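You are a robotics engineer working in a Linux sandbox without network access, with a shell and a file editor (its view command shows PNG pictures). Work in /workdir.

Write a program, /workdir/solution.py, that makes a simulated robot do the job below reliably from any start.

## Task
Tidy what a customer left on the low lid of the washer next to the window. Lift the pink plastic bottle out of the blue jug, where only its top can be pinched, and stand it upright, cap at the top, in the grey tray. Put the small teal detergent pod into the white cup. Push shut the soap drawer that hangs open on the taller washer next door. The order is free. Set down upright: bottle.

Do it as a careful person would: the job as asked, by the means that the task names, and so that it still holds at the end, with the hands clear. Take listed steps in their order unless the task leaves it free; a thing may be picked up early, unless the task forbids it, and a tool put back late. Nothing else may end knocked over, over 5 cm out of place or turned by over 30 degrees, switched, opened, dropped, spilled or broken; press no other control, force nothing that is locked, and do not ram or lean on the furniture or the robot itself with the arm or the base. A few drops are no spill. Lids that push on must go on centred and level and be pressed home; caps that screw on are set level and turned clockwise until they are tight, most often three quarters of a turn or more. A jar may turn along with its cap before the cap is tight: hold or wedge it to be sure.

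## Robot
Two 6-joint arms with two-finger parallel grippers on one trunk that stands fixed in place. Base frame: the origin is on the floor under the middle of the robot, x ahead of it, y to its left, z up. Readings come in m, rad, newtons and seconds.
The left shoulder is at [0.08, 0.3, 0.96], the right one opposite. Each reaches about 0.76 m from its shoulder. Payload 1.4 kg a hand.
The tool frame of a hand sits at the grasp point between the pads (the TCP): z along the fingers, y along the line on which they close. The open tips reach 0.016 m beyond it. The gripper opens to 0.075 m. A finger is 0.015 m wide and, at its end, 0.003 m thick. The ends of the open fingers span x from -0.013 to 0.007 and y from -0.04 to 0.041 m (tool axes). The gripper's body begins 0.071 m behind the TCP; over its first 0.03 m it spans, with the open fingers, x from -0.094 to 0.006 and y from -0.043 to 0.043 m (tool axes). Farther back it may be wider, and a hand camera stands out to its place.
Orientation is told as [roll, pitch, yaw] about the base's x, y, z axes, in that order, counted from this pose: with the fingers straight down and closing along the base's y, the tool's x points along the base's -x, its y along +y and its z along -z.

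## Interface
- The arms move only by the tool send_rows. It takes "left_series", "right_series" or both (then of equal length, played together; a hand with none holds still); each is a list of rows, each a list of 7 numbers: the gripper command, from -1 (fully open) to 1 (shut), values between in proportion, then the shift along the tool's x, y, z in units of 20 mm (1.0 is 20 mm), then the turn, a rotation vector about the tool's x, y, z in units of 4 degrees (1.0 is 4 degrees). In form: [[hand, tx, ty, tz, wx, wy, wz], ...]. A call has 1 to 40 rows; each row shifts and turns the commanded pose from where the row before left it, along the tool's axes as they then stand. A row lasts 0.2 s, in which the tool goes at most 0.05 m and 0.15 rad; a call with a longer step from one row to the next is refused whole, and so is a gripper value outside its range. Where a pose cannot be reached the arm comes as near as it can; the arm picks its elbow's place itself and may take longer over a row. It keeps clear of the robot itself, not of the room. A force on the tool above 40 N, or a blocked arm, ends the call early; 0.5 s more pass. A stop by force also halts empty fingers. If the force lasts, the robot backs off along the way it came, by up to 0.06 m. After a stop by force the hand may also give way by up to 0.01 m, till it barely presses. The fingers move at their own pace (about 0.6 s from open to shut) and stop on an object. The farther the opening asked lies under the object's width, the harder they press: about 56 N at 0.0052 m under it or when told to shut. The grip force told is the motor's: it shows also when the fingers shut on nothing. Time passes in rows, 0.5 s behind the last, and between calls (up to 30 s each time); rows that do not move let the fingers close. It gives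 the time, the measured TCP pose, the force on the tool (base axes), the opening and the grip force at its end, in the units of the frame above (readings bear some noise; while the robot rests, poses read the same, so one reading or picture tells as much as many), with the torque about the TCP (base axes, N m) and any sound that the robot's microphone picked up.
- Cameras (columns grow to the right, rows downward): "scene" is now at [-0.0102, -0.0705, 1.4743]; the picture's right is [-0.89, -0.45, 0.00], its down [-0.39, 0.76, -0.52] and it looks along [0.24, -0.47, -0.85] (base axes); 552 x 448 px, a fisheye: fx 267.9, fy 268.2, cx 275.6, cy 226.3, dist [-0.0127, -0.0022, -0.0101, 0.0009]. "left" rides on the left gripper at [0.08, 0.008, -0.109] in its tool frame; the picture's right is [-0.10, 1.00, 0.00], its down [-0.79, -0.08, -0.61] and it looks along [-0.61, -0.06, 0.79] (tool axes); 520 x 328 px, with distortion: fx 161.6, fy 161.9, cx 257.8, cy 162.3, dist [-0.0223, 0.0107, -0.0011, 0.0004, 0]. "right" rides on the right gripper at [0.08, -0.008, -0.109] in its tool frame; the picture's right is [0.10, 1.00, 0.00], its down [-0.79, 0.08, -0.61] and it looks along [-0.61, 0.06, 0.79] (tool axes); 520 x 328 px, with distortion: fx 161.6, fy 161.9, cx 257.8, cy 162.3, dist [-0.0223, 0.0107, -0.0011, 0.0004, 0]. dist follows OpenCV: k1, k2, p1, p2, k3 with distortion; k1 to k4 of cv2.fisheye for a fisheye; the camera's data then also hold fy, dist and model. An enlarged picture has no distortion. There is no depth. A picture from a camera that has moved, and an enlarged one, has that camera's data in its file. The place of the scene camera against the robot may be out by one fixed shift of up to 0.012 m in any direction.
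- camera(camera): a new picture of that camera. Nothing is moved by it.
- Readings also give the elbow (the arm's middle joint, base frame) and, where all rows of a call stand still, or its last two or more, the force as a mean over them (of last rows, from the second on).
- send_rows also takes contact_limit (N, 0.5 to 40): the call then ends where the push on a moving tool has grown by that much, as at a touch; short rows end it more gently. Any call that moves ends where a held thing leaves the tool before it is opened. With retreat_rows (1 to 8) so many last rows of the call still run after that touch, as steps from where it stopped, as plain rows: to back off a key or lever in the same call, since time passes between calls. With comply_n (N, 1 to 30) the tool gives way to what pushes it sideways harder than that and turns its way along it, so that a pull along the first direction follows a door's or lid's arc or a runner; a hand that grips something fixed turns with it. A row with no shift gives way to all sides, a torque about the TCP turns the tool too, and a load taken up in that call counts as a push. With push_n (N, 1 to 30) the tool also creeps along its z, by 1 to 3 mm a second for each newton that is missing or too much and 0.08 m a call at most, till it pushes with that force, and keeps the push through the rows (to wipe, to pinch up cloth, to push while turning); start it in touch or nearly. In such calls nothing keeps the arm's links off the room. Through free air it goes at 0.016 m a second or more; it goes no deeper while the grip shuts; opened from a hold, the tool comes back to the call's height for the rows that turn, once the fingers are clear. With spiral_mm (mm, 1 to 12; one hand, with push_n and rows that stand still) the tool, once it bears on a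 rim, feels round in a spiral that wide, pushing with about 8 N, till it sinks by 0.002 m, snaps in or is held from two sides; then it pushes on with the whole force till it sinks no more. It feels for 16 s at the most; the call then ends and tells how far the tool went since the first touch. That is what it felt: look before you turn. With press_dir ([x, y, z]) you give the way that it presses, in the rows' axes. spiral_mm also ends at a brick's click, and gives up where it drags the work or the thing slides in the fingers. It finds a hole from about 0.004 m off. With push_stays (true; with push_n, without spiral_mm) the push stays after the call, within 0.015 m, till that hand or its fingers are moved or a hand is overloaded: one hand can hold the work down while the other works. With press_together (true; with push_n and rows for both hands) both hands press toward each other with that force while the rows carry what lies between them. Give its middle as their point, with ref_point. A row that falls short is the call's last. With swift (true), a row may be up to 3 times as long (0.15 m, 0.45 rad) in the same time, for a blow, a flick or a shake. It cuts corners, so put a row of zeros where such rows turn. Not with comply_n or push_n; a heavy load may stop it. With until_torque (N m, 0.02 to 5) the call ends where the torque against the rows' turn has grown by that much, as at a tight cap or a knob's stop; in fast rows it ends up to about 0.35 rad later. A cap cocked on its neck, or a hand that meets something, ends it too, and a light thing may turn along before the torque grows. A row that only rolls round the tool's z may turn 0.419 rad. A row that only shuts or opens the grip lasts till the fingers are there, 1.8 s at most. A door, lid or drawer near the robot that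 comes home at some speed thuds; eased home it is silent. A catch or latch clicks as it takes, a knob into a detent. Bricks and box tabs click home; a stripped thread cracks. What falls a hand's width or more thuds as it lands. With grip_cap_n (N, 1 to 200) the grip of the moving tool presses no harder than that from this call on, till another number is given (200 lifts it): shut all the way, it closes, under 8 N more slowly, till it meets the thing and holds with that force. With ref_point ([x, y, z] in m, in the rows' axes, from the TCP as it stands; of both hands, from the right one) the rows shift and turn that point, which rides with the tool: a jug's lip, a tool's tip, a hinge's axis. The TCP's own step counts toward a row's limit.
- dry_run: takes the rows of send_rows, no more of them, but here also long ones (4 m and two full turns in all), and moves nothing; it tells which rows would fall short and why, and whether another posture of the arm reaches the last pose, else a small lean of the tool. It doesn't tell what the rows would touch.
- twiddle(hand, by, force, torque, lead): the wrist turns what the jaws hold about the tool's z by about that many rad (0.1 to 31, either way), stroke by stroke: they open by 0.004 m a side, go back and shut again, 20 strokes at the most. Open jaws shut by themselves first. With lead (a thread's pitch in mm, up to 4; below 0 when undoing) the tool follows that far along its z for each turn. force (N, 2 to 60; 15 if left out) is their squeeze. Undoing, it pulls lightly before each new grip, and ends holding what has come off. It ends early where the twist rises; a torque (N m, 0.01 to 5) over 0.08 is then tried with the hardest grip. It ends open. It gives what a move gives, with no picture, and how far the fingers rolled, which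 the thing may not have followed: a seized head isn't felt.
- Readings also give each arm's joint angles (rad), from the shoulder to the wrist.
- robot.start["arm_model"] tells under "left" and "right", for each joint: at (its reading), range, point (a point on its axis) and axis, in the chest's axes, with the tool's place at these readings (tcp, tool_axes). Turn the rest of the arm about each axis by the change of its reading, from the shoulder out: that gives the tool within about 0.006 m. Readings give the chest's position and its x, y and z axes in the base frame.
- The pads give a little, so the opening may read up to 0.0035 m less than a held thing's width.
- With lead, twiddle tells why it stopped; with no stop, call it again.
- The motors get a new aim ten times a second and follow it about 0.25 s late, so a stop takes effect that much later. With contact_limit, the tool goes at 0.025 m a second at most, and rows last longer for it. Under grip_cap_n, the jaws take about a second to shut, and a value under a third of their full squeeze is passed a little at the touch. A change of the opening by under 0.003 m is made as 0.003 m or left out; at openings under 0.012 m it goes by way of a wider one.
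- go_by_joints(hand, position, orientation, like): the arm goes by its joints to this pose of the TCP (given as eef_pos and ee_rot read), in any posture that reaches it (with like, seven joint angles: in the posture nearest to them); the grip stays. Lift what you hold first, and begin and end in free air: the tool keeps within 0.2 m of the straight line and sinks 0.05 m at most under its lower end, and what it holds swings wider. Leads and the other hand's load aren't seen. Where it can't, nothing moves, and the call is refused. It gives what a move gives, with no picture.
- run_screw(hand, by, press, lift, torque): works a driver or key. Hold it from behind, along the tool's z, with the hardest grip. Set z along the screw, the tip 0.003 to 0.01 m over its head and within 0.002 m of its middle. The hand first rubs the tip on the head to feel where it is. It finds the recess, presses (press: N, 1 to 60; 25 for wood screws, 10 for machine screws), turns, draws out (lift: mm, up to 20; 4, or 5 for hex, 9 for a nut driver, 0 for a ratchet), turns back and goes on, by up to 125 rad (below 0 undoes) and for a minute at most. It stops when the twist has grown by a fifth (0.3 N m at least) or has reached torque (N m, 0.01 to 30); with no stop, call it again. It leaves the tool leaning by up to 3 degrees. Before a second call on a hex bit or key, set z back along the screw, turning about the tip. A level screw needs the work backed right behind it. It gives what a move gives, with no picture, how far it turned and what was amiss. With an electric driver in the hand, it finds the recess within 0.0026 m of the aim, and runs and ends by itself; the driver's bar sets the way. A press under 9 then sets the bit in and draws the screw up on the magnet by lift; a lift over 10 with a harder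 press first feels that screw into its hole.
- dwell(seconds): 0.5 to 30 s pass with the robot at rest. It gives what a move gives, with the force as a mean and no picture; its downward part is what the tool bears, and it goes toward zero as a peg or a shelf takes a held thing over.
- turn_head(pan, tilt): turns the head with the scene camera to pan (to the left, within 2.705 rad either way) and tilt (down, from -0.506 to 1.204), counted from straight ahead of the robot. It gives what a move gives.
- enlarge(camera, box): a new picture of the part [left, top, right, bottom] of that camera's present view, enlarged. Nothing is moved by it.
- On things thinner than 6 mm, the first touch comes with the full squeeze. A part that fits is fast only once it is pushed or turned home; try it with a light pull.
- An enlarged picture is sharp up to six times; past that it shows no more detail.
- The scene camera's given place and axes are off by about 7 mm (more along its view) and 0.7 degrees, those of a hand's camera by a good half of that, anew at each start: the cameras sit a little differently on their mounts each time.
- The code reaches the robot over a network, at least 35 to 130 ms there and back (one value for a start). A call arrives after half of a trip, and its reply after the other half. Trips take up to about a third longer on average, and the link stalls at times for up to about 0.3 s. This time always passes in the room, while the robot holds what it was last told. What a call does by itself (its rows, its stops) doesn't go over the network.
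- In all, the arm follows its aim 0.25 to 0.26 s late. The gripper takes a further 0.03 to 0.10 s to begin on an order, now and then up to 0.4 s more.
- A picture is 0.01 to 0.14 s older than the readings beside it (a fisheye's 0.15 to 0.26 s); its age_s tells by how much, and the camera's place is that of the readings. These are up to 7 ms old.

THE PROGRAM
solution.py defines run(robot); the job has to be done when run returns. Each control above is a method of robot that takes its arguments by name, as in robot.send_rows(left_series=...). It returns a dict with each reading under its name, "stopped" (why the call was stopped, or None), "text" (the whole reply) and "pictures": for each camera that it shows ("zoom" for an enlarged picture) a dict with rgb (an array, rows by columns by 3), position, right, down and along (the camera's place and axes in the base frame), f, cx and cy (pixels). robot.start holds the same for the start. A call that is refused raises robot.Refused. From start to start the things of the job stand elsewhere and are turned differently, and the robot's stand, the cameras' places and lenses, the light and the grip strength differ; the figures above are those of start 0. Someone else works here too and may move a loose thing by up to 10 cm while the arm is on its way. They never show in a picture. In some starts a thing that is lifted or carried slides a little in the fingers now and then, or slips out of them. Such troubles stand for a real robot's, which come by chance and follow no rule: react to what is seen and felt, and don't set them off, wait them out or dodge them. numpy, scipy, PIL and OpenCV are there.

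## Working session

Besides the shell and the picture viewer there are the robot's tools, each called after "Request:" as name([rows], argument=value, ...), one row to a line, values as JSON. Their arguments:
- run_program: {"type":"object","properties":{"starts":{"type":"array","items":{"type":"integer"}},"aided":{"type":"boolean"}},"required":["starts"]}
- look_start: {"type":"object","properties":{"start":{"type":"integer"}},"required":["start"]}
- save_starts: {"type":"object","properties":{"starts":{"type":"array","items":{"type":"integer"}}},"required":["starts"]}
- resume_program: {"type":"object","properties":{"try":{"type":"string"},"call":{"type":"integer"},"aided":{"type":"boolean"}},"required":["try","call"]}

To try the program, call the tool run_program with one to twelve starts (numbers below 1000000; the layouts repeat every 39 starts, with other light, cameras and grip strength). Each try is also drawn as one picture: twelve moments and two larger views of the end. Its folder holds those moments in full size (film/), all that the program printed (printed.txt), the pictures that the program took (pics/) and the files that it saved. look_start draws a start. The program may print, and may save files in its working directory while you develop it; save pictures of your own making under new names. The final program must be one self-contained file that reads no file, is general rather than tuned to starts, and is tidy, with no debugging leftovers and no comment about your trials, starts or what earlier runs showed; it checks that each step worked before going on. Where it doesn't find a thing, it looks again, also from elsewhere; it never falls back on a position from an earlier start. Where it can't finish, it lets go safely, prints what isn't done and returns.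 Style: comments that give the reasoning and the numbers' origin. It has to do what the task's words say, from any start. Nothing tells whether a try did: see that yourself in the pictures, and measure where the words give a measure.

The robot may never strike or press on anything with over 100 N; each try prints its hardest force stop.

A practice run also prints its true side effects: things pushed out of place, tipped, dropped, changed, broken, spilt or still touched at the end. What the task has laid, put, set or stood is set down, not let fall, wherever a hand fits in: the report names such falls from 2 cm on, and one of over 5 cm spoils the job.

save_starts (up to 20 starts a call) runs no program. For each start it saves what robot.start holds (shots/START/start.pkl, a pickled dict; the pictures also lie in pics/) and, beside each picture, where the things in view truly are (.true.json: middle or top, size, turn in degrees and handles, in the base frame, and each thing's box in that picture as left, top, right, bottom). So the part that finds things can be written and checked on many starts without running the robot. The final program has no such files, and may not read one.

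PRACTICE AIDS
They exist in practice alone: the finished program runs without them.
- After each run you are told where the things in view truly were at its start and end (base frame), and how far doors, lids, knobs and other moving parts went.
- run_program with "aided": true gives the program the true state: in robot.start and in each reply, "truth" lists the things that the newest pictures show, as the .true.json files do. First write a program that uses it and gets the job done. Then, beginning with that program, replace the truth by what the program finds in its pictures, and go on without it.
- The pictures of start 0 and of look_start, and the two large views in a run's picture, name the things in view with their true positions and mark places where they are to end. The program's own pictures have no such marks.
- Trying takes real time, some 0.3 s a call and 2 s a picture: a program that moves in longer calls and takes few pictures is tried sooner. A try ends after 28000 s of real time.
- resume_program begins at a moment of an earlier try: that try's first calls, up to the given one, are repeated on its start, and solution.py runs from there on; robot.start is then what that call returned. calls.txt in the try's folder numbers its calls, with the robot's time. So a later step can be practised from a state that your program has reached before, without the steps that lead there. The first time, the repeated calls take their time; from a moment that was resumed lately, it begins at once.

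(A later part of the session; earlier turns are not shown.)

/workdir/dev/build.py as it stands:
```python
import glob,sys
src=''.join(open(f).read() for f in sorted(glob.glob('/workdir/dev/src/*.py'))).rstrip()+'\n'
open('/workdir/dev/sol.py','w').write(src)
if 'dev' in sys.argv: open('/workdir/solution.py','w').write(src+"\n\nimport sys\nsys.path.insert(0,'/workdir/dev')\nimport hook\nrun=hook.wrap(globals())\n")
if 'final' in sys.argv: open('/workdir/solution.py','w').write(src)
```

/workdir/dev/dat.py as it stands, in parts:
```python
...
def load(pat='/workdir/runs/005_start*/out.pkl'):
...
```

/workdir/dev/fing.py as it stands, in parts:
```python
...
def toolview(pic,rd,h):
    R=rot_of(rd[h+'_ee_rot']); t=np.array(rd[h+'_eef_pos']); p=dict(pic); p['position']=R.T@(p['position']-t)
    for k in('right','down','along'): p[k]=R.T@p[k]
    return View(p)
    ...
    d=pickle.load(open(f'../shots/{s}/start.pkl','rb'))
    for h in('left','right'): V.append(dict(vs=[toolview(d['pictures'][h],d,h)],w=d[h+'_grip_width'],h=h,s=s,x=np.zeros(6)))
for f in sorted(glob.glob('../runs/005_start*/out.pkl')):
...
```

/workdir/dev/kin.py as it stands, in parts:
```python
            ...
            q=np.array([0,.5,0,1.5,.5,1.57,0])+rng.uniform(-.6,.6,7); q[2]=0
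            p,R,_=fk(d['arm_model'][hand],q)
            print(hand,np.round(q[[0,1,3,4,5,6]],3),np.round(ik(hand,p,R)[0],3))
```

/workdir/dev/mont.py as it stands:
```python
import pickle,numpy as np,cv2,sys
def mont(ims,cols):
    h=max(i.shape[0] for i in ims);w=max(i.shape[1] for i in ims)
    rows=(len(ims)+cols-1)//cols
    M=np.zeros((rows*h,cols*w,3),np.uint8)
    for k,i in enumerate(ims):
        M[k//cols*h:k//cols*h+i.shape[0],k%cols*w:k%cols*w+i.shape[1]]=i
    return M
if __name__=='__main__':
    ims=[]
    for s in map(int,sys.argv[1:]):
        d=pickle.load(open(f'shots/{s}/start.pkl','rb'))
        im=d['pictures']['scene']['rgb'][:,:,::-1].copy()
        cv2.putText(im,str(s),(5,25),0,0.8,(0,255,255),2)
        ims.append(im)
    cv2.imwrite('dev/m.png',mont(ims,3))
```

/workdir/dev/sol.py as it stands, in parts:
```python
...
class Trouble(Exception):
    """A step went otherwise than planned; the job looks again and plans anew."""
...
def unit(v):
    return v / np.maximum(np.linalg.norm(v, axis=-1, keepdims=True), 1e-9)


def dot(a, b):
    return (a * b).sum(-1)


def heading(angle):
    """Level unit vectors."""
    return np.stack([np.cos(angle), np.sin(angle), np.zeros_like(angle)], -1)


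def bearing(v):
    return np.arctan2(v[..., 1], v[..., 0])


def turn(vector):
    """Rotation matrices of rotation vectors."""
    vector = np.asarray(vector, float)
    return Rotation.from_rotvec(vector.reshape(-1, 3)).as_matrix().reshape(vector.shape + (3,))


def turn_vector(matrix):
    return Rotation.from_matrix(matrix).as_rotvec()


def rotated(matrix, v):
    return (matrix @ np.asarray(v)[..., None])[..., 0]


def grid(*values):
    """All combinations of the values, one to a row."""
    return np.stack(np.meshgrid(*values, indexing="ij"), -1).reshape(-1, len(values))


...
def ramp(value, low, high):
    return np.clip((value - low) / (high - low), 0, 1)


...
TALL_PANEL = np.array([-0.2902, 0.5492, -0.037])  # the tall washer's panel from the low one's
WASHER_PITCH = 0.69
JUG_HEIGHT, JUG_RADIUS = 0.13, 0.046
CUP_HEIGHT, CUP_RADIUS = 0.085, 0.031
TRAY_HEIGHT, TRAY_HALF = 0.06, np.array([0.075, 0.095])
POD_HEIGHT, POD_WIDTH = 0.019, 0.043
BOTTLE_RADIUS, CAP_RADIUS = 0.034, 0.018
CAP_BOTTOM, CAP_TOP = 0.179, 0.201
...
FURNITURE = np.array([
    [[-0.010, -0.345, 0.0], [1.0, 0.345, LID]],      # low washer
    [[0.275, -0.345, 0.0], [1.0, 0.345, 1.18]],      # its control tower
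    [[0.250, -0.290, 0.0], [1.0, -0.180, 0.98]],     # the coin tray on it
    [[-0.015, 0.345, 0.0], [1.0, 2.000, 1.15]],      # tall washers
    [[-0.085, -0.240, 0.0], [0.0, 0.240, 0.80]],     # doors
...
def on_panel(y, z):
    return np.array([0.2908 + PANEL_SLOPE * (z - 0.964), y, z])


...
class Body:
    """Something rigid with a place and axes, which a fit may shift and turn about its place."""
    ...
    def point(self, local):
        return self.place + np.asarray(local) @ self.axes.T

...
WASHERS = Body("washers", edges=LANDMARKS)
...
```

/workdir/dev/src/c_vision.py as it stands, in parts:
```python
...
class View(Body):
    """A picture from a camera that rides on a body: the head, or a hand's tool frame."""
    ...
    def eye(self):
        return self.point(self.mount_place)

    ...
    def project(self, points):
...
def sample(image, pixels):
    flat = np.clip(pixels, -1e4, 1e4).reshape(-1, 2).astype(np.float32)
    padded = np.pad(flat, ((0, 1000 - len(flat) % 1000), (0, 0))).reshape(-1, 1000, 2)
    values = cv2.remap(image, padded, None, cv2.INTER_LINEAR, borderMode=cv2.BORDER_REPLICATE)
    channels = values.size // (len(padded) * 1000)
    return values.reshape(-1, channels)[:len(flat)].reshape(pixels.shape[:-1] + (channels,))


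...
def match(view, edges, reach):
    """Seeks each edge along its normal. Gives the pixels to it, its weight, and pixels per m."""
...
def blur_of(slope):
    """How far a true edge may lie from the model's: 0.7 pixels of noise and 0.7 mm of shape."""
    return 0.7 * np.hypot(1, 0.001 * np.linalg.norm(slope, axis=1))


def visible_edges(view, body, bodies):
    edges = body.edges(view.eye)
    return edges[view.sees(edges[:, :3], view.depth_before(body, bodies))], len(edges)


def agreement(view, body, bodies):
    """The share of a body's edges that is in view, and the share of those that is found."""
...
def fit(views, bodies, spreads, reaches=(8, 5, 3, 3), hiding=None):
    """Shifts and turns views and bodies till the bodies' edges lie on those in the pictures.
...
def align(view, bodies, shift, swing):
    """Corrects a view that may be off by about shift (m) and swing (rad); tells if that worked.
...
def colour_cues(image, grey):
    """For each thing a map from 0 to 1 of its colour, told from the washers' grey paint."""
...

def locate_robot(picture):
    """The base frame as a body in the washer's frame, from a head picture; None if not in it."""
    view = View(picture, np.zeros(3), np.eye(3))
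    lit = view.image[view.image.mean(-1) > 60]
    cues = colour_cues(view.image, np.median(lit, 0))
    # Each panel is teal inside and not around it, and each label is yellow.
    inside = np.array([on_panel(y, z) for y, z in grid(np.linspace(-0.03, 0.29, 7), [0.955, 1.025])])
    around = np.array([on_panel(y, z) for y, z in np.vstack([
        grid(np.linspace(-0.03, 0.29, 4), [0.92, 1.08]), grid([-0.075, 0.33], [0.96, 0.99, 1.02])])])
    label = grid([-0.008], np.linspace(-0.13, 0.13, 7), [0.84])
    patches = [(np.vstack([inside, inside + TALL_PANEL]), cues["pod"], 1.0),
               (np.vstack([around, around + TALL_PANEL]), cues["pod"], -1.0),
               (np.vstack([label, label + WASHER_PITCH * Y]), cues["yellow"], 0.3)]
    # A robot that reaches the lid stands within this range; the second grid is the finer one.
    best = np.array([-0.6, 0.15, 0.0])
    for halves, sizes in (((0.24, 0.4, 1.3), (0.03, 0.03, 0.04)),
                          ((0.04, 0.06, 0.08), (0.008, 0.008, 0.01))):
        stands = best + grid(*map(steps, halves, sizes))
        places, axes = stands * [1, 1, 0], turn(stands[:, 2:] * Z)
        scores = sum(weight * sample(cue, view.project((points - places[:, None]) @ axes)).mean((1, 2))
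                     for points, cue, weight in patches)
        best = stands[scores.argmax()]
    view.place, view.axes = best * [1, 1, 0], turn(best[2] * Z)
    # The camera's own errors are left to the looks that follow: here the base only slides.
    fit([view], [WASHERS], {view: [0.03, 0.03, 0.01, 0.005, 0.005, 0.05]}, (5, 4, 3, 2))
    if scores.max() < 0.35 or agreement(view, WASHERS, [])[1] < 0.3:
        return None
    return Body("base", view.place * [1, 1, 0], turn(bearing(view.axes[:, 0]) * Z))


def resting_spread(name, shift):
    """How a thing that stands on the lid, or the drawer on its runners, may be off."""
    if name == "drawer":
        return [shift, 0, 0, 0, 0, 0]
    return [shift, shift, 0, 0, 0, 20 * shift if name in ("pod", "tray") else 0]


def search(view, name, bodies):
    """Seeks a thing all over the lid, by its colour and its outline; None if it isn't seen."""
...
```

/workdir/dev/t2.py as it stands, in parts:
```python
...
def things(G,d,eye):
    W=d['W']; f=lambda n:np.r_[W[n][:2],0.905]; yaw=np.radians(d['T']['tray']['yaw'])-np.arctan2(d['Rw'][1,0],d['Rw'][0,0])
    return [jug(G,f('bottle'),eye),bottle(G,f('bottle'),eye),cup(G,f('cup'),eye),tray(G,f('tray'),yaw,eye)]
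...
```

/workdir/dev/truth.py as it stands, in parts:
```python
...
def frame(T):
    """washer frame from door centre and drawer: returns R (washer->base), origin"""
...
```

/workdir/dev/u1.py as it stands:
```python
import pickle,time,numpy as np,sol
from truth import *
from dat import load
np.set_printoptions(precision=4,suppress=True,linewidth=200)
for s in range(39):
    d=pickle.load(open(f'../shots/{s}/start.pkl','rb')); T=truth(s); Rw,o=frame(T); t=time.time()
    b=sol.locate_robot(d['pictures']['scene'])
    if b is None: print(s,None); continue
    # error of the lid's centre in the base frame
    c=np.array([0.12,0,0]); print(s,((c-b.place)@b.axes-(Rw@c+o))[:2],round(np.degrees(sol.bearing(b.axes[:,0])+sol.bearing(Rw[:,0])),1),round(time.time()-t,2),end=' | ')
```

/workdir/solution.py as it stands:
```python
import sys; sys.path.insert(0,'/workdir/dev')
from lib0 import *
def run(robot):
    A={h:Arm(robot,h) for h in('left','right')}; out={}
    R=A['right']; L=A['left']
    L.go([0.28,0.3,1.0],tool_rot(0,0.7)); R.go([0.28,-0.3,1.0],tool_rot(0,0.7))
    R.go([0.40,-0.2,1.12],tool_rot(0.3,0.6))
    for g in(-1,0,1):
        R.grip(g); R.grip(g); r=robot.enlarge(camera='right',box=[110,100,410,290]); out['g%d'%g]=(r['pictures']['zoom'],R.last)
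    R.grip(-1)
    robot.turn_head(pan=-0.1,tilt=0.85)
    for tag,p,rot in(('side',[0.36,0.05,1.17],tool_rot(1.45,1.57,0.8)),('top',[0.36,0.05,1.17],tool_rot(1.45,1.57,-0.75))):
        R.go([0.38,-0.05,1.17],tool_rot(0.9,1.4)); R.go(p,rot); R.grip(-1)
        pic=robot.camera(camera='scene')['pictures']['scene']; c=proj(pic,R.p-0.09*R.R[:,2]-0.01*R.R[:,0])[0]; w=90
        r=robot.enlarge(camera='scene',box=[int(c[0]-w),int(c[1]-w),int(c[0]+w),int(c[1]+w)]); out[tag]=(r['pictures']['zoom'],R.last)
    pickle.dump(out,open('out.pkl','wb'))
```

```bash
cd /workdir/dev; python - <<'EOF'
import re
f='src/c_vision.py'; s=open(f).read()
old=s[s.index('def locate_robot'):s.index('def resting_spread')]
new='''def head_view(picture, base):
    """The head's picture in the washer's frame; its errors turn it about the lens."""
    view = View(picture, picture["position"], np.eye(3))
    view.place, view.axes = base.point(view.place), base.axes
    return view


def base_under(view, picture):
    """The base frame that goes with a corrected head view: the robot stands level on the floor."""
    axes = turn(bearing(view.axes[:, 0]) * Z)
    return Body("base", (view.place - axes @ picture["position"]) * [1, 1, 0], axes)


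def locate_robot(picture):
    """The base frame as a body in the washer's frame; None if the picture shows no panels."""
    view = head_view(picture, Body("base"))
    cues = colour_cues(view.image, np.median(view.image[view.image.mean(-1) > 60], 0))
    # Each panel is teal inside and not around it, and each label is yellow.
    inside = np.array([on_panel(y, z) for y, z in grid(np.linspace(-0.03, 0.29, 7), [0.955, 1.025])])
    around = np.array([on_panel(y, z) for y, z in np.vstack([
        grid(np.linspace(-0.03, 0.29, 4), [0.92, 1.08]), grid([-0.075, 0.33], [0.96, 0.99, 1.02])])])
    label = grid([-0.008], np.linspace(-0.13, 0.13, 7), [0.84])
    patches = [(np.vstack([inside, inside + TALL_PANEL]), cues["pod"], 1.0),
               (np.vstack([around, around + TALL_PANEL]), cues["pod"], -1.0),
               (np.vstack([label, label + WASHER_PITCH * Y]), cues["yellow"], 0.3)]
    # A robot that reaches the lid stands within the first grid; the second is a finer one.
    best = np.array([-0.6, 0.15, 0.0])
    for halves, sizes in (((0.24, 0.4, 1.3), (0.03, 0.03, 0.04)),
                          ((0.04, 0.06, 0.08), (0.008, 0.008, 0.01))):
        stands = best + grid(*map(steps, halves, sizes))
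        places, axes = stands * [1, 1, 0], turn(stands[:, 2:] * Z)
        scores = sum(weight * sample(cue, view.project((points - places[:, None]) @ axes)).mean((1, 2))
                     for points, cue, weight in patches)
        best = stands[scores.argmax()]
    view = head_view(picture, Body("base", best * [1, 1, 0], turn(best[2] * Z)))
    fit([view], [WASHERS], {view: [0.03, 0.03, 0.012, 0.012, 0.012, 0.05]}, (5, 4, 3, 3, 2))
    if scores.max() < 0.35 or agreement(view, WASHERS, [])[1] < 0.3:
        return None
    return base_under(view, picture)


'''
open(f,'w').write(s.replace(old,new))
EOF
python build.py; python u1.py
cat > show.py <<'EOF'
import cv2,numpy as np,sol
def overlay(view,bodies,sc=1,S=sol):
    im=cv2.resize(view.image[:,:,::-1].astype(np.uint8),None,fx=sc,fy=sc,interpolation=cv2.INTER_CUBIC)
    for b in bodies:
        E,_=S.visible_edges(view,b,bodies)
        if not len(E): continue
        f,w,sl=S.match(view,E,4); ok=(w>0.15)&(abs(f)<1.6*S.blur_of(sl))
        for p,o in zip(view.project(E[:,:3]),ok):
            cv2.circle(im,tuple(int(round(8*(sc*(k+.5)-.5))) for k in p),int(8*max(1,sc/1.5)),(0,255,0) if o else (0,0,255),-1,cv2.LINE_AA,3)
    return im
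EOF
cat > u2.py <<'EOF'
import pickle,time,glob,cv2,numpy as np,sol
from sol import *
from truth import frame
from show import overlay
from mont import mont
np.set_printoptions(precision=4,suppress=True,linewidth=200)
ims=[]
for f in sorted(glob.glob('../runs/005_start*/out.pkl')):
    out=pickle.load(open(f,'rb')); T=out[-1]['T']; Rw,o=frame(T); P={e['tag']:e['pic'] for e in out}
    base=locate_robot(P['scene']); t=time.time()
    v=head_view(P['lid'],base); ok=align(v,[WASHERS],0.012,0.012); print(f,ok,agreement(v,WASHERS,[]),round(time.time()-t,2))
    B=[]
    for n in('jug','tray','cup','pod'):
        t=time.time(); b=search(v,n,B)
        print('  ',n,np.round(search.last[:2],2),(search.last[2].place-Rw.T@(T[n]['centre']-o))[:2] if n in T else '',round(time.time()-t,2))
        if b: B.append(b)
        if n=='jug': B.append(Body('bottle',b.place+0.004*Z))
    ims.append(overlay(v,B+[WASHERS],2)[150:800])
cv2.imwrite('m.png',mont(ims,2))
EOF
python u2.py
```

```text
0 [ 0.0051 -0.0057] -0.1 0.48 | 1 [ 0.0214 -0.0089] -0.4 0.51 | 2 [0.0159 0.0002] -0.6 0.51 | 3 [0.0109 0.0011] -0.7 0.38 | 4 [-0.0117 -0.0031] -0.2 0.42 | 5 [0.0131 0.0022] -0.9 0.45 | 6 [ 0.0004 -0.0164] 0.0 0.35 | 7 [-0.0044 -0.0056] 0.2 0.4 | 8 [ 0.01   -0.0212] -0.7 0.35 | 9 [ 0.019  -0.0075] -1.2 0.35 | 10 [ 0.0163 -0.0083] -0.4 0.39 | 11 [0.0265 0.008 ] 0.1 0.43 | 12 [0.0051 0.0013] -0.4 0.41 | 13 [-0.0019  0.0089] -0.9 0.36 | 14 [ 0.0073 -0.0042] -0.3 0.37 | 15 [0.0156 0.0022] -0.7 0.38 | 16 [0.0075 0.0001] -0.3 0.41 | 17 [0.002  0.0057] -0.3 0.38 | 18 [0.0065 0.0123] 0.1 0.37 | 19 [-0.0056  0.006 ] -0.1 0.41 | 20 [-0.0024  0.0001] -1.1 0.48 | 21 [0.0061 0.0017] 0.3 0.47 | 22 [ 0.0135 -0.0046] -0.6 0.39 | 23 [-0.0034 -0.0023] 0.6 0.37 | 24 [ 0.0011 -0.0008] 0.4 0.45 | 25 [ 0.0079 -0.0145] -0.4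 0.5 | 26 [-0.0025 -0.005 ] 0.0 0.49 | 27 [-0.0047  0.0036] -0.2 0.4 | 28 [0.0196 0.0006] -0.5 0.35 | 29 [0.0107 0.0015] -0.5 0.35 | 30 [ 0.011  -0.0105] -1.6 0.39 | 31 [ 0.0035 -0.0122] -0.1 0.36 | 32 [ 0.0079 -0.0178] -0.4 0.42 | 33 [0.0077 0.0119] -0.4 0.37 | 34 [-0.0099 -0.0045] 0.4 0.36 | 35 [0.0134 0.0188] -1.3 0.37 | 36 [ 0.0178 -0.0065] -1.2 0.41 | 37 [0.0089 0.0029] 0.2 0.35 | 38 [0.0101 0.003 ] -1.7 0.43 | ../runs/005_start0/out.pkl True (0.5225225225225225, np.float64(0.728448275862069)) 0.15
   jug [0.63 0.63] [0.0004 0.0019] 0.31
   tray [0.61 0.52] [-0.0457  0.0206] 3.55
   cup [0.79 0.88] [-0.0015 -0.0006] 0.35
   pod [0.91 0.98] [-0.0015  0.0001] 1.14
../runs/005_start11/out.pkl True (0.509009009009009, np.float64(0.9247787610619469)) 0.13
   jug [0.71 0.72] [-0.0006 -0.0002] 0.3
   tray [0.64 0.45] [0.0578 0.0457] 2.39
   cup [0.72 0.95] [0.0009 0.0006] 0.3
   pod [0.9 1. ] [0.0005 0.0002] 0.6
../runs/005_start33/out.pkl True (0.5, np.float64(0.9369369369369369)) 0.1
   jug [0.71 0.73] [-0.0005  0.0004] 0.23
   tray [0.65 0.55] [ 0.052  -0.0112] 2.06
   cup [0.46 0.66] [ 0.0031 -0.0013] 0.23
   pod [0.91 1.  ] [0.0012 0.0001] 0.56
../runs/005_start4/out.pkl True (0.509009009009009, np.float64(0.9513274336283186)) 0.13
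   jug [0.69 0.73] [-0.0011  0.0002] 0.23
   tray [0.65 0.42] [0.0034 0.0069] 3.33
   cup [0.4  0.43] [ 0.0016 -0.0007] 0.29
   pod [0.88 0.85] [-0.0011  0.0007] 0.73
```

View /workdir/dev/m.png

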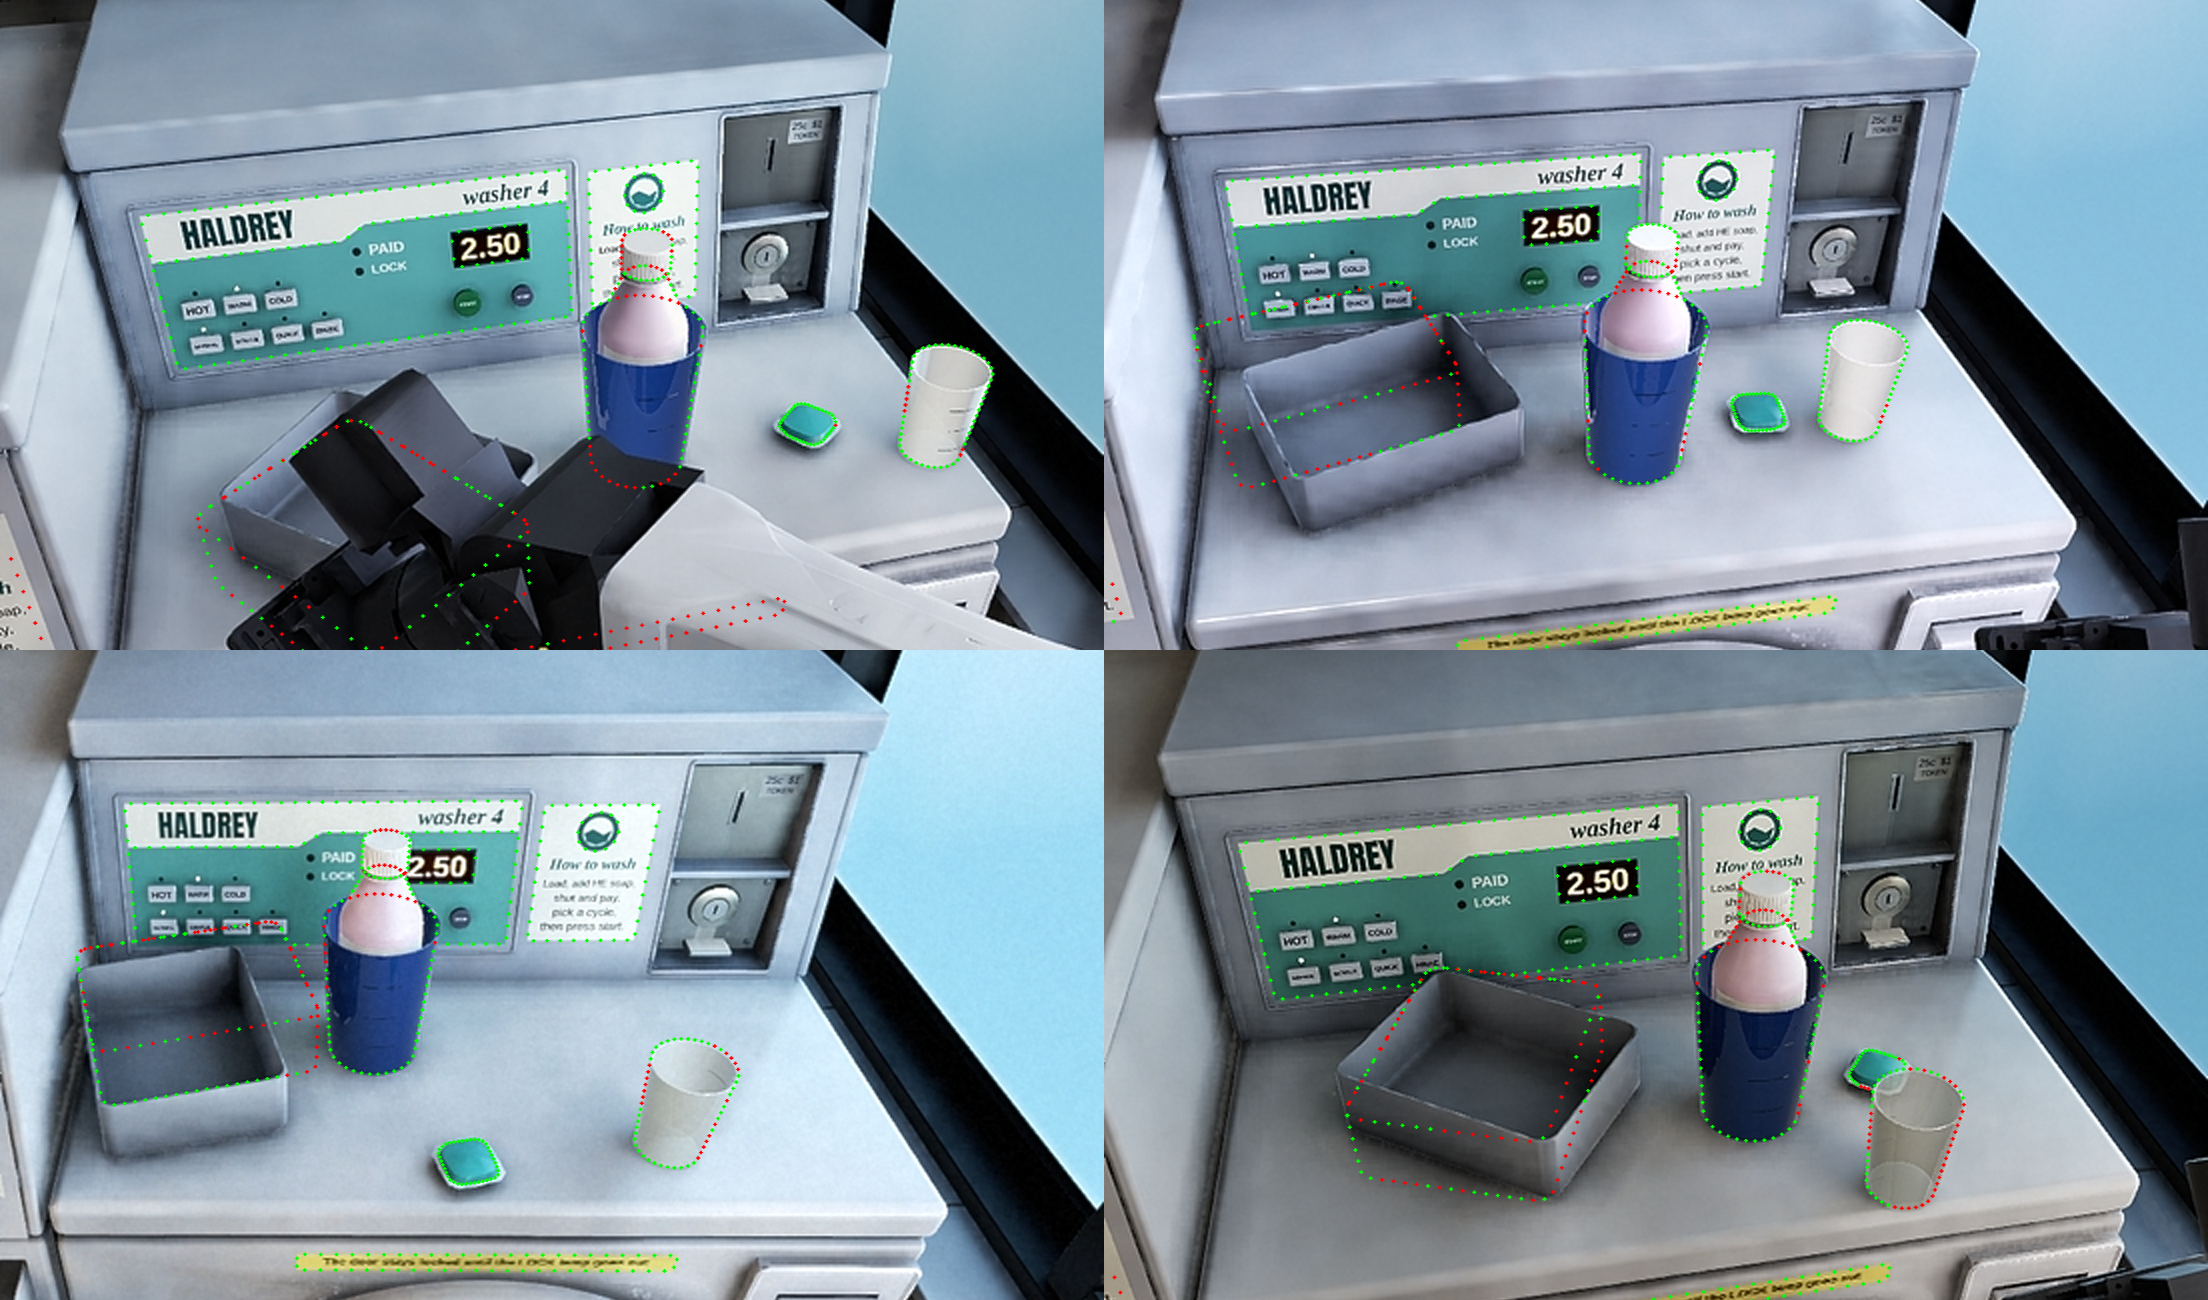

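```bash
cd /workdir/dev; cat > src/d_arm.py <<'EOF'
# ---------------------------------------------------------------------------------------------
# The arms. Link lengths and limits are those of robot.start["arm_model"]. A posture is
# (bearing, lean of the upper arm, bend of the elbow, lean of the wrist, swing, roll), with the
# leans counted outward from straight up.

SHOULDER_OFFSET, UPPER_ARM, FOREARM, WRIST = 0.02, 0.264, 0.2522, 0.074
HAND_LENGTH, HAND_OFFSET, FOREARM_KINK = 0.1663, 0.044, 0.240
LEAST_BEND = 0.2  # with a straighter elbow the arm follows its rows badly; it costs 2.6 mm of reach
PLANNED_BEND = 0.35  # leaves 5 mm of reach for corrections
FULL_OPEN = 0.075

# The right-hand finger at zero opening, measured in the hand's camera: its inner face's upper
# edge, and the outer edge of its underside.
FINGER_TOP = np.array([[0.002, 0, 0.0161], [-0.008, 0, 0.0126], [-0.020, 0, -0.0031],
                       [-0.032, 0, -0.0226], [-0.046, 0, -0.0427]])
FINGER_BOTTOM = np.array([[0.007, 0.0015, 0.015], [0.007, 0.0037, 0.004], [0.007, 0.0058, -0.010],
                          [0.007, 0.0117, -0.025], [0.007, 0.0202, -0.045]])
FINGER_BASE = np.array([[0.007, 0.026, -0.055], [0.007, 0.026, -0.068], [-0.04, 0.022, -0.06],
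                        [-0.1, 0.01, -0.06]])
FINGER = np.vstack([FINGER_TOP, FINGER_BOTTOM, FINGER_BASE])
# The rest of the hand as balls (x, y, z, radius) in the tool frame.
RAIL = grid([-0.002, -0.044, -0.086], [-0.038, 0, 0.038], [-0.077], [0.01])
MOTOR = grid([-HAND_OFFSET], [0], [-0.11, -0.14, -0.17], [0.033])
CAMERA = np.array([[0.01, 0, -0.118, 0.01], [0.035, 0, -0.118, 0.01], [0.06, 0, -0.118, 0.01],
                   [0.085, 0, -0.118, 0.021]])
HAND_BALLS = np.vstack([RAIL, MOTOR, CAMERA])

# Round things as (heights, radii), for keeping clear of them.
PROFILES = {"jug": ([0, JUG_HEIGHT], [0.038, JUG_RADIUS]),
            "cup": ([0, CUP_HEIGHT], [0.025, CUP_RADIUS]),
            "pod": ([0, POD_HEIGHT], [0.028, 0.028]),
            "bottle": ([0, 0.135, 0.171, CAP_TOP], [BOTTLE_RADIUS, BOTTLE_RADIUS, 0.018, 0.018])}
BOXES = {"tray": ([*-TRAY_HALF, 0], [*TRAY_HALF, TRAY_HEIGHT]),
         "drawer": ([-0.028, -0.062, 0], [0.2, 0.062, 0.095])}


def signed_distance(*beyond):
    """From how far a point lies beyond a solid's faces in each direction."""
    outside = np.sqrt(sum(np.maximum(each, 0) ** 2 for each in beyond))
    return outside + np.minimum(np.maximum.reduce(beyond), 0)


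def box_distance(points, low, high):
    return signed_distance(*(np.maximum(low[i] - points[..., i], points[..., i] - high[i])
                             for i in range(3)))


def thing_distance(points, body):
    local = (points - body.place) @ body.axes
    if body.name in BOXES:
        return box_distance(local, *BOXES[body.name])
    heights, radii = PROFILES[body.name]
    height = local[..., 2]
    return signed_distance(np.hypot(local[..., 0], local[..., 1]) - np.interp(height, heights, radii),
                           np.maximum(-height, height - heights[-1]))


def hand_axes(way, pitch):
    """Tool axes with a level closing line; the fingers point that way, pitch up from straight down."""
    way, pitch = np.broadcast_arrays(way, pitch)
    out, sin, cos = heading(way), np.sin(pitch)[..., None], np.cos(pitch)[..., None]
    return np.stack([-cos * out - sin * Z, np.cross(Z, out), sin * out - cos * Z], -1)


def fingers(points, width):
    """Both fingers, from points on one."""
    right = points + width / 2 * Y
    return right, right * [1, -1, 1]


def around_ball(centre, radius):
    directions = grid(*[[-1, 0, 1]] * 3)
    return centre + radius * unit(directions[directions.any(1)])


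class Arm:
    """One arm, with what is known of its errors. Places and axes are true ones, not readings."""

    def __init__(self, robot, side, base, things):
        self.robot, self.side, self.base, self.things = robot, side, base, things
        self.sign = 1 if side == "left" else -1
        self.shift, self.twist = np.zeros(3), np.eye(3)  # truth against readings
        self.lens_shift = None  # the camera against its nominal place, once it has been measured
        self.width = FULL_OPEN  # the opening asked for
        self.load = None  # the held thing, in the tool frame
        self.read(robot.start)
        self.aim = self.posture  # what the motors were last told

    # Kinematics

    @property
    def pivot(self):
        return self.base.point([0.06, 0.3 * self.sign, 0.96]) + self.shift

    def way_to(self, place):
        return bearing(place - self.pivot)

    def chain(self, posture):
        """The tool's place and its axes as read; the shoulder, the elbow and both wrist joints."""
        way, upper, bend, wrist, swing, roll = np.moveaxis(posture[..., None], -2, 0)
        out = heading(way[..., 0]) @ self.base.axes.T

        def leaning(angle):
            return np.sin(angle) * out + np.cos(angle) * Z

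        joints = np.cumsum([self.pivot + SHOULDER_OFFSET * out, UPPER_ARM * leaning(upper),
                            FOREARM * leaning(upper + bend), WRIST * leaning(wrist)], 0)
        z = np.cos(swing) * leaning(wrist) + np.sin(swing) * np.cross(Z, out)
        unrolled = leaning(wrist + np.pi / 2)
        x = np.cos(roll) * unrolled + np.sin(roll) * np.cross(z, unrolled)
        place = joints[3] + HAND_LENGTH * z + HAND_OFFSET * x
        return place, np.stack([x, np.cross(z, x), z], -1), np.moveaxis(joints, 0, -2)

    def pose(self, posture=None):
        place, axes, _ = self.chain(self.posture if posture is None else posture)
        return place, axes @ self.twist

    def solve(self, place, axes, least_bend=LEAST_BEND):
        """The posture for a pose, and whether the arm can take it."""
        axes = self.base.axes.T @ axes @ self.twist.T
        x, z = axes[..., 0], axes[..., 2]
        joint = (place - self.pivot) @ self.base.axes - HAND_OFFSET * x - HAND_LENGTH * z
        way = bearing(joint)
        out = heading(way)
        swing = np.arcsin(np.clip(dot(z, np.cross(Z, out)), -1, 1))
        wrist = np.arctan2(dot(z, out), z[..., 2]) % (2 * np.pi)
        far = dot(joint, out) - SHOULDER_OFFSET - WRIST * np.sin(wrist)
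        high = joint[..., 2] - WRIST * np.cos(wrist)
        cosine = (far ** 2 + high ** 2 - UPPER_ARM ** 2 - FOREARM ** 2) / (2 * UPPER_ARM * FOREARM)
        bend = np.arccos(np.clip(cosine, -1, np.cos(least_bend)))
        upper = np.arctan2(far, high) - np.arctan2(FOREARM * np.sin(bend),
                                                   UPPER_ARM + FOREARM * np.cos(bend))
        unrolled = np.cos(wrist)[..., None] * out - np.sin(wrist)[..., None] * Z
        roll = np.arctan2(dot(x, np.cross(z, unrolled)), dot(x, unrolled))
        # Each joint stays some 0.1 rad short of its end.
        possible = ((cosine <= np.cos(least_bend)) & (bend < 2.7) & (np.abs(upper - 0.26) < 1.7)
                    & (np.abs(wrist - upper - bend - FOREARM_KINK) < 1.45) & (np.abs(way) < 2.45)
                    & (np.abs(swing) < 1.4) & (np.abs(roll) < 1.95))
        return np.stack(np.broadcast_arrays(way, upper, bend, wrist, swing, roll), -1), possible

    def read(self, reply):
        angles = Rotation.from_euler("xyz", reply[self.side + "_ee_rot"]).as_matrix()
        axes = self.base.axes @ angles @ np.diag([-1, 1, -1]) @ self.twist
        place = self.base.point(reply[self.side + "_eef_pos"]) + self.shift
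        self.posture = self.solve(place, axes, 0)[0]
        self.gap = reply[self.side + "_grip_width"]
        self.force = self.base.axes @ reply[self.side + "_force"]

    def correct(self, place, axes):
        """Takes note that the tool truly has this pose now."""
        believed, read_axes, _ = self.chain(self.posture)
        self.shift, self.twist = self.shift + place - believed, read_axes.T @ axes

    def held(self):
        place, axes = self.pose()
        return Body(self.load.name, place + axes @ self.load.place, axes @ self.load.axes)

    def note_held(self, body):
        place, axes = self.pose()
        self.load = Body(body.name, (body.place - place) @ axes, axes.T @ body.axes)

    # Shape

    def hand_clouds(self):
        """The hand's convex parts in the tool frame."""
        parts = [np.vstack([around_ball(ball[:3], ball[3]) for ball in balls])
                 for balls in (RAIL, MOTOR)]
        return [*fingers(FINGER, self.gap), *parts]

    def clouds(self, posture=None):
        """What the arm hides from the head, with 12 mm to spare for what isn't known of its pose."""
        place, axes, joints = self.chain(self.posture if posture is None else posture)
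        stalk = np.vstack([around_ball(ball[:3], ball[3]) for ball in CAMERA])
        hand = [place + around_ball(part[:, None], 0.012).reshape(-1, 3) @ (axes @ self.twist).T
                for part in self.hand_clouds() + [stalk]]
        return hand + [np.vstack([around_ball(start, 0.07), around_ball(end, 0.07)])
                       for start, end in zip(joints, joints[1:])]

    def clearance(self, posture, touching=(), width=None):
        """How far the arm and its load stay from everything.

        What is named as touching may be met by the fingers and the load, not by the rest.
        """
        place, axes, joints = self.chain(posture)
        ends = list(fingers(FINGER, width or max(self.width, self.gap)))
        if self.load:
            ends.append(np.vstack(self.load.clouds())[::6])
        ends = np.vstack(ends)
        tool = place[..., None, :] + np.vstack([ends, HAND_BALLS[:, :3]]) @ np.swapaxes(
            axes @ self.twist, -1, -2)
        points = np.concatenate([tool, joints[..., 1:, :]], -2).astype(np.float32)
        radii = np.r_[np.zeros(len(ends)), HAND_BALLS[:, 3], 0.06, 0.055, 0.05]
        gaps = {index: box_distance(points, *box) for index, box in enumerate(FURNITURE)}
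        gaps["lid"] = gaps.pop(0)
        gaps.update({name: thing_distance(points, body) for name, body in self.things.items()})
        return np.min([(gap - radii)[..., len(ends) * (name in touching):].min(-1)
                       for name, gap in gaps.items()], 0)

    def room(self, places, axes, touching=(), width=None):
        """The least clearance along each of many planned paths; -1 for those out of reach."""
        postures, possible = self.solve(places, axes, PLANNED_BEND)
        possible = possible.all(-1)
        room = np.full(possible.shape, -1.0)
        if possible.any():
            room[possible] = self.clearance(postures[possible], touching, width).min(-1)
        return room

    # Motion

    def send(self, rows, **options):
        for first in range(0, len(rows), 40):
            reply = self.robot.send_rows(**{self.side + "_series": rows[first:first + 40]}, **options)
            self.read(reply)
            if reply["stopped"]:
                self.aim = self.posture  # a stop drops the command where the arm has got to
                return reply["stopped"]
        return None

    def row(self, shift=(0, 0, 0), rotation=(0, 0, 0)):
        return [1 - 2 * self.width / FULL_OPEN, *(np.array(shift) / 0.02).tolist(),
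                *(np.degrees(rotation) / 4).tolist()]

    def command(self, legs, speed, **options):
        """Leads the motors' aim along legs (arrays of postures), easing in and out of each.

        The speed is in m/s; a turn of 1 rad counts as 0.25 m. Gives why it was stopped, if it was.
        """
        aims = [self.aim]
        for leg in legs:
            leg = np.vstack([aims[-1], leg])
            fine = np.linspace(leg[:-1], leg[1:], 9, axis=1).reshape(-1, 6)
            places, axes, _ = self.chain(fine)
            turns = np.linalg.norm(turn_vector(np.swapaxes(axes[:-1], 1, 2) @ axes[1:]), axis=1)
            lengths = np.maximum(np.linalg.norm(np.diff(places, axis=0), axis=1), 0.25 * turns)
            gone = np.r_[0, np.cumsum(lengths + 1e-9)]
            time = np.linspace(0, 1, int(1.5 * gone[-1] / (0.2 * speed)) + 2)[1:]
            share = time * time * (3 - 2 * time)  # its top speed is 1.5 times the mean
            aims += list(np.column_stack([np.interp(share * gone[-1], gone, q) for q in fine.T]))
        places, axes, _ = self.chain(np.array(aims))
        back = np.swapaxes(axes[:-1], 1, 2)
        rows = map(self.row, rotated(back, np.diff(places, axis=0)), turn_vector(back @ axes[1:]))
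        self.aim = aims[-1]
        return self.send(list(rows), **options)

    def follow(self, legs, speed):
        stopped = self.command(legs, speed)
        if stopped:
            raise Trouble(f"the {self.side} arm was stopped: {stopped}")

    def leading(self, postures):
        """Aims for these postures with the lead that the soft joints need at present."""
        aims = postures + np.clip(self.aim - self.posture, -0.08, 0.08)
        aims[..., 2] = np.maximum(aims[..., 2], LEAST_BEND)
        return aims

    def reach(self, place, axes):
        """The posture for a pose that has to be met; 4 mm of shortfall are let pass."""
        posture, possible = self.solve(place, axes)
        short = np.linalg.norm(self.pose(posture)[0] - place, axis=-1)
        if not np.all(possible | ((short > 1e-6) & (short < 0.004))):
            raise Trouble(f"the {self.side} arm doesn't reach")
        return posture

    def settle(self, posture, within):
        """Friction and weight leave the arm off its aim, so the aim is led on by what is missing."""
        goal_place, goal_axes = self.pose(posture)
        for _ in range(6):
            place, axes = self.pose()
            if (np.linalg.norm(place - goal_place) < within
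                    and 0.08 * np.linalg.norm(turn_vector(axes.T @ goal_axes)) < within):
                return
            self.follow([self.leading(posture)], 0.1)

    def glide(self, place, axes, speed=0.06, within=0.0015):
        """Goes in a straight line to a pose."""
        here, here_axes = self.pose()
        share = np.linspace(0, 1, 6)[1:, None]
        rotation = turn(share * turn_vector(here_axes.T @ axes))
        path = self.solve(here + share * (place - here), here_axes @ rotation)[0]
        goal = self.reach(place, axes)
        self.follow([self.leading(path)], speed)
        self.settle(goal, within)

    def detours(self, posture):
        """A posture, and others near it that are drawn back and raised."""
        place, axes = self.pose(posture)
        out = heading(self.way_to(place))
        back, up, tilt = grid([0, 0.04, 0.1, 0.2], [0, 0.04, 0.09, 0.16], [0, 1.6]).T[:, 2:, None]
        # Tilting with the rise, as if about the shoulder, keeps a far hand in reach.
        others, possible = self.solve(place - back * out + up * Z,
                                      turn(up * tilt * np.cross(out, Z)) @ axes, PLANNED_BEND)
        return np.vstack([posture, np.unique(others[possible], axis=0)])

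    def leg_costs(self, starts, ends):
        """A leg costs its length in joint space, and much more where it comes near anything."""
        starts, ends = np.broadcast_arrays(starts, ends)
        room = self.clearance(np.linspace(starts, ends, 14, axis=-2))
        length = np.linalg.norm((ends - starts) * [0.6, 0.3, 0.2, 0.5, 0.3, 0.2], axis=-1)
        return length * (1 + 30 * (ramp(-room, -0.04, 0.04) ** 2).mean(-1) * 4), room.min(-1)

    def travel(self, place, axes, speed=0.15):
        """Goes to a pose around whatever is in the way."""
        goal = self.reach(place, axes)
        first, last = self.detours(self.posture), self.detours(goal)
        legs = [self.leg_costs(self.posture, first[:, None]), self.leg_costs(first[:, None], last),
                self.leg_costs(last, goal)]
        # No route may come nearer to anything than 8 mm, or than its two ends have to.
        least = min(0.008, self.clearance(np.array([self.posture, goal])).min() - 0.002)
        cost = sum(np.where(room < least, np.inf, cost) for cost, room in legs)
        if not np.isfinite(cost.min()):
            raise Trouble(f"the {self.side} arm has no free way")
        i, j = np.unravel_index(cost.argmin(), cost.shape)
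        self.follow([first[i]] * (i > 0) + [last[j]] + [goal] * (j > 0), speed)
        self.settle(goal, 0.004)

    def grip(self, width, force=200):
        self.width = width
        self.send([self.row()], grip_cap_n=force)


EOF
python - <<'EOF'
import pickle,numpy as np
exec(open('/workdir/dev/build.py').read())
import sys; sys.path.insert(0,'/workdir/dev')
import sol,kin
out=pickle.load(open('/workdir/runs/005_start33/out.pkl','rb'))
class R: start=pickle.load(open('/workdir/shots/33/start.pkl','rb'))
np.set_printoptions(precision=4,suppress=True,linewidth=200)
a=sol.Arm(R,'right',sol.Body('base'),{})
for e in out[5:]:
    r=e['last']['right']; a.read(r); j=np.array(r['right_joint angles'])
    print(a.posture, np.array([j[0],j[1],j[3]-.24,j[1]+j[3]+j[4],np.pi/2-j[5],j[6]]), a.pose()[0]-r['right_eef_pos'])
EOF
```

```text
[ 0.4197  0.835   0.4315  1.7796  0.0038 -0.0048] [ 0.419   0.836   0.43    1.782   0.0038 -0.005 ] [ 0. -0. -0.]
[ 0.4197  0.835   0.4315  1.7796  0.0038 -0.0048] [ 0.419   0.836   0.43    1.782   0.0038 -0.005 ] [ 0. -0. -0.]
[ 0.1218  0.3353  1.2144  2.0016 -0.005   0.0078] [ 0.12    0.335   1.214   2.002  -0.0032  0.007 ] [-0. -0. -0.]
[ 0.1218  0.3353  1.2144  2.0016 -0.005   0.0078] [ 0.12    0.335   1.214   2.002  -0.0032  0.007 ] [-0. -0. -0.]
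[ 0.392   0.387   0.9394  2.3846 -0.0012 -0.0029] [ 0.391   0.387   0.94    2.386  -0.0002 -0.003 ] [-0. -0.  0.]
[ 0.392   0.387   0.9394  2.3846 -0.0012 -0.0029] [ 0.391   0.387   0.94    2.386  -0.0002 -0.003 ] [-0. -0.  0.]
[ 0.3939 -0.6058  2.0366  2.4276  0.0014 -0.0016] [ 0.393  -0.606   2.036   2.427   0.0038 -0.002 ] [ 0. -0.  0.]
[ 0.3939 -0.6058  2.0366  2.4276  0.0014 -0.0016] [ 0.393  -0.606   2.036   2.427   0.0038 -0.002 ] [ 0. -0.  0.]
```

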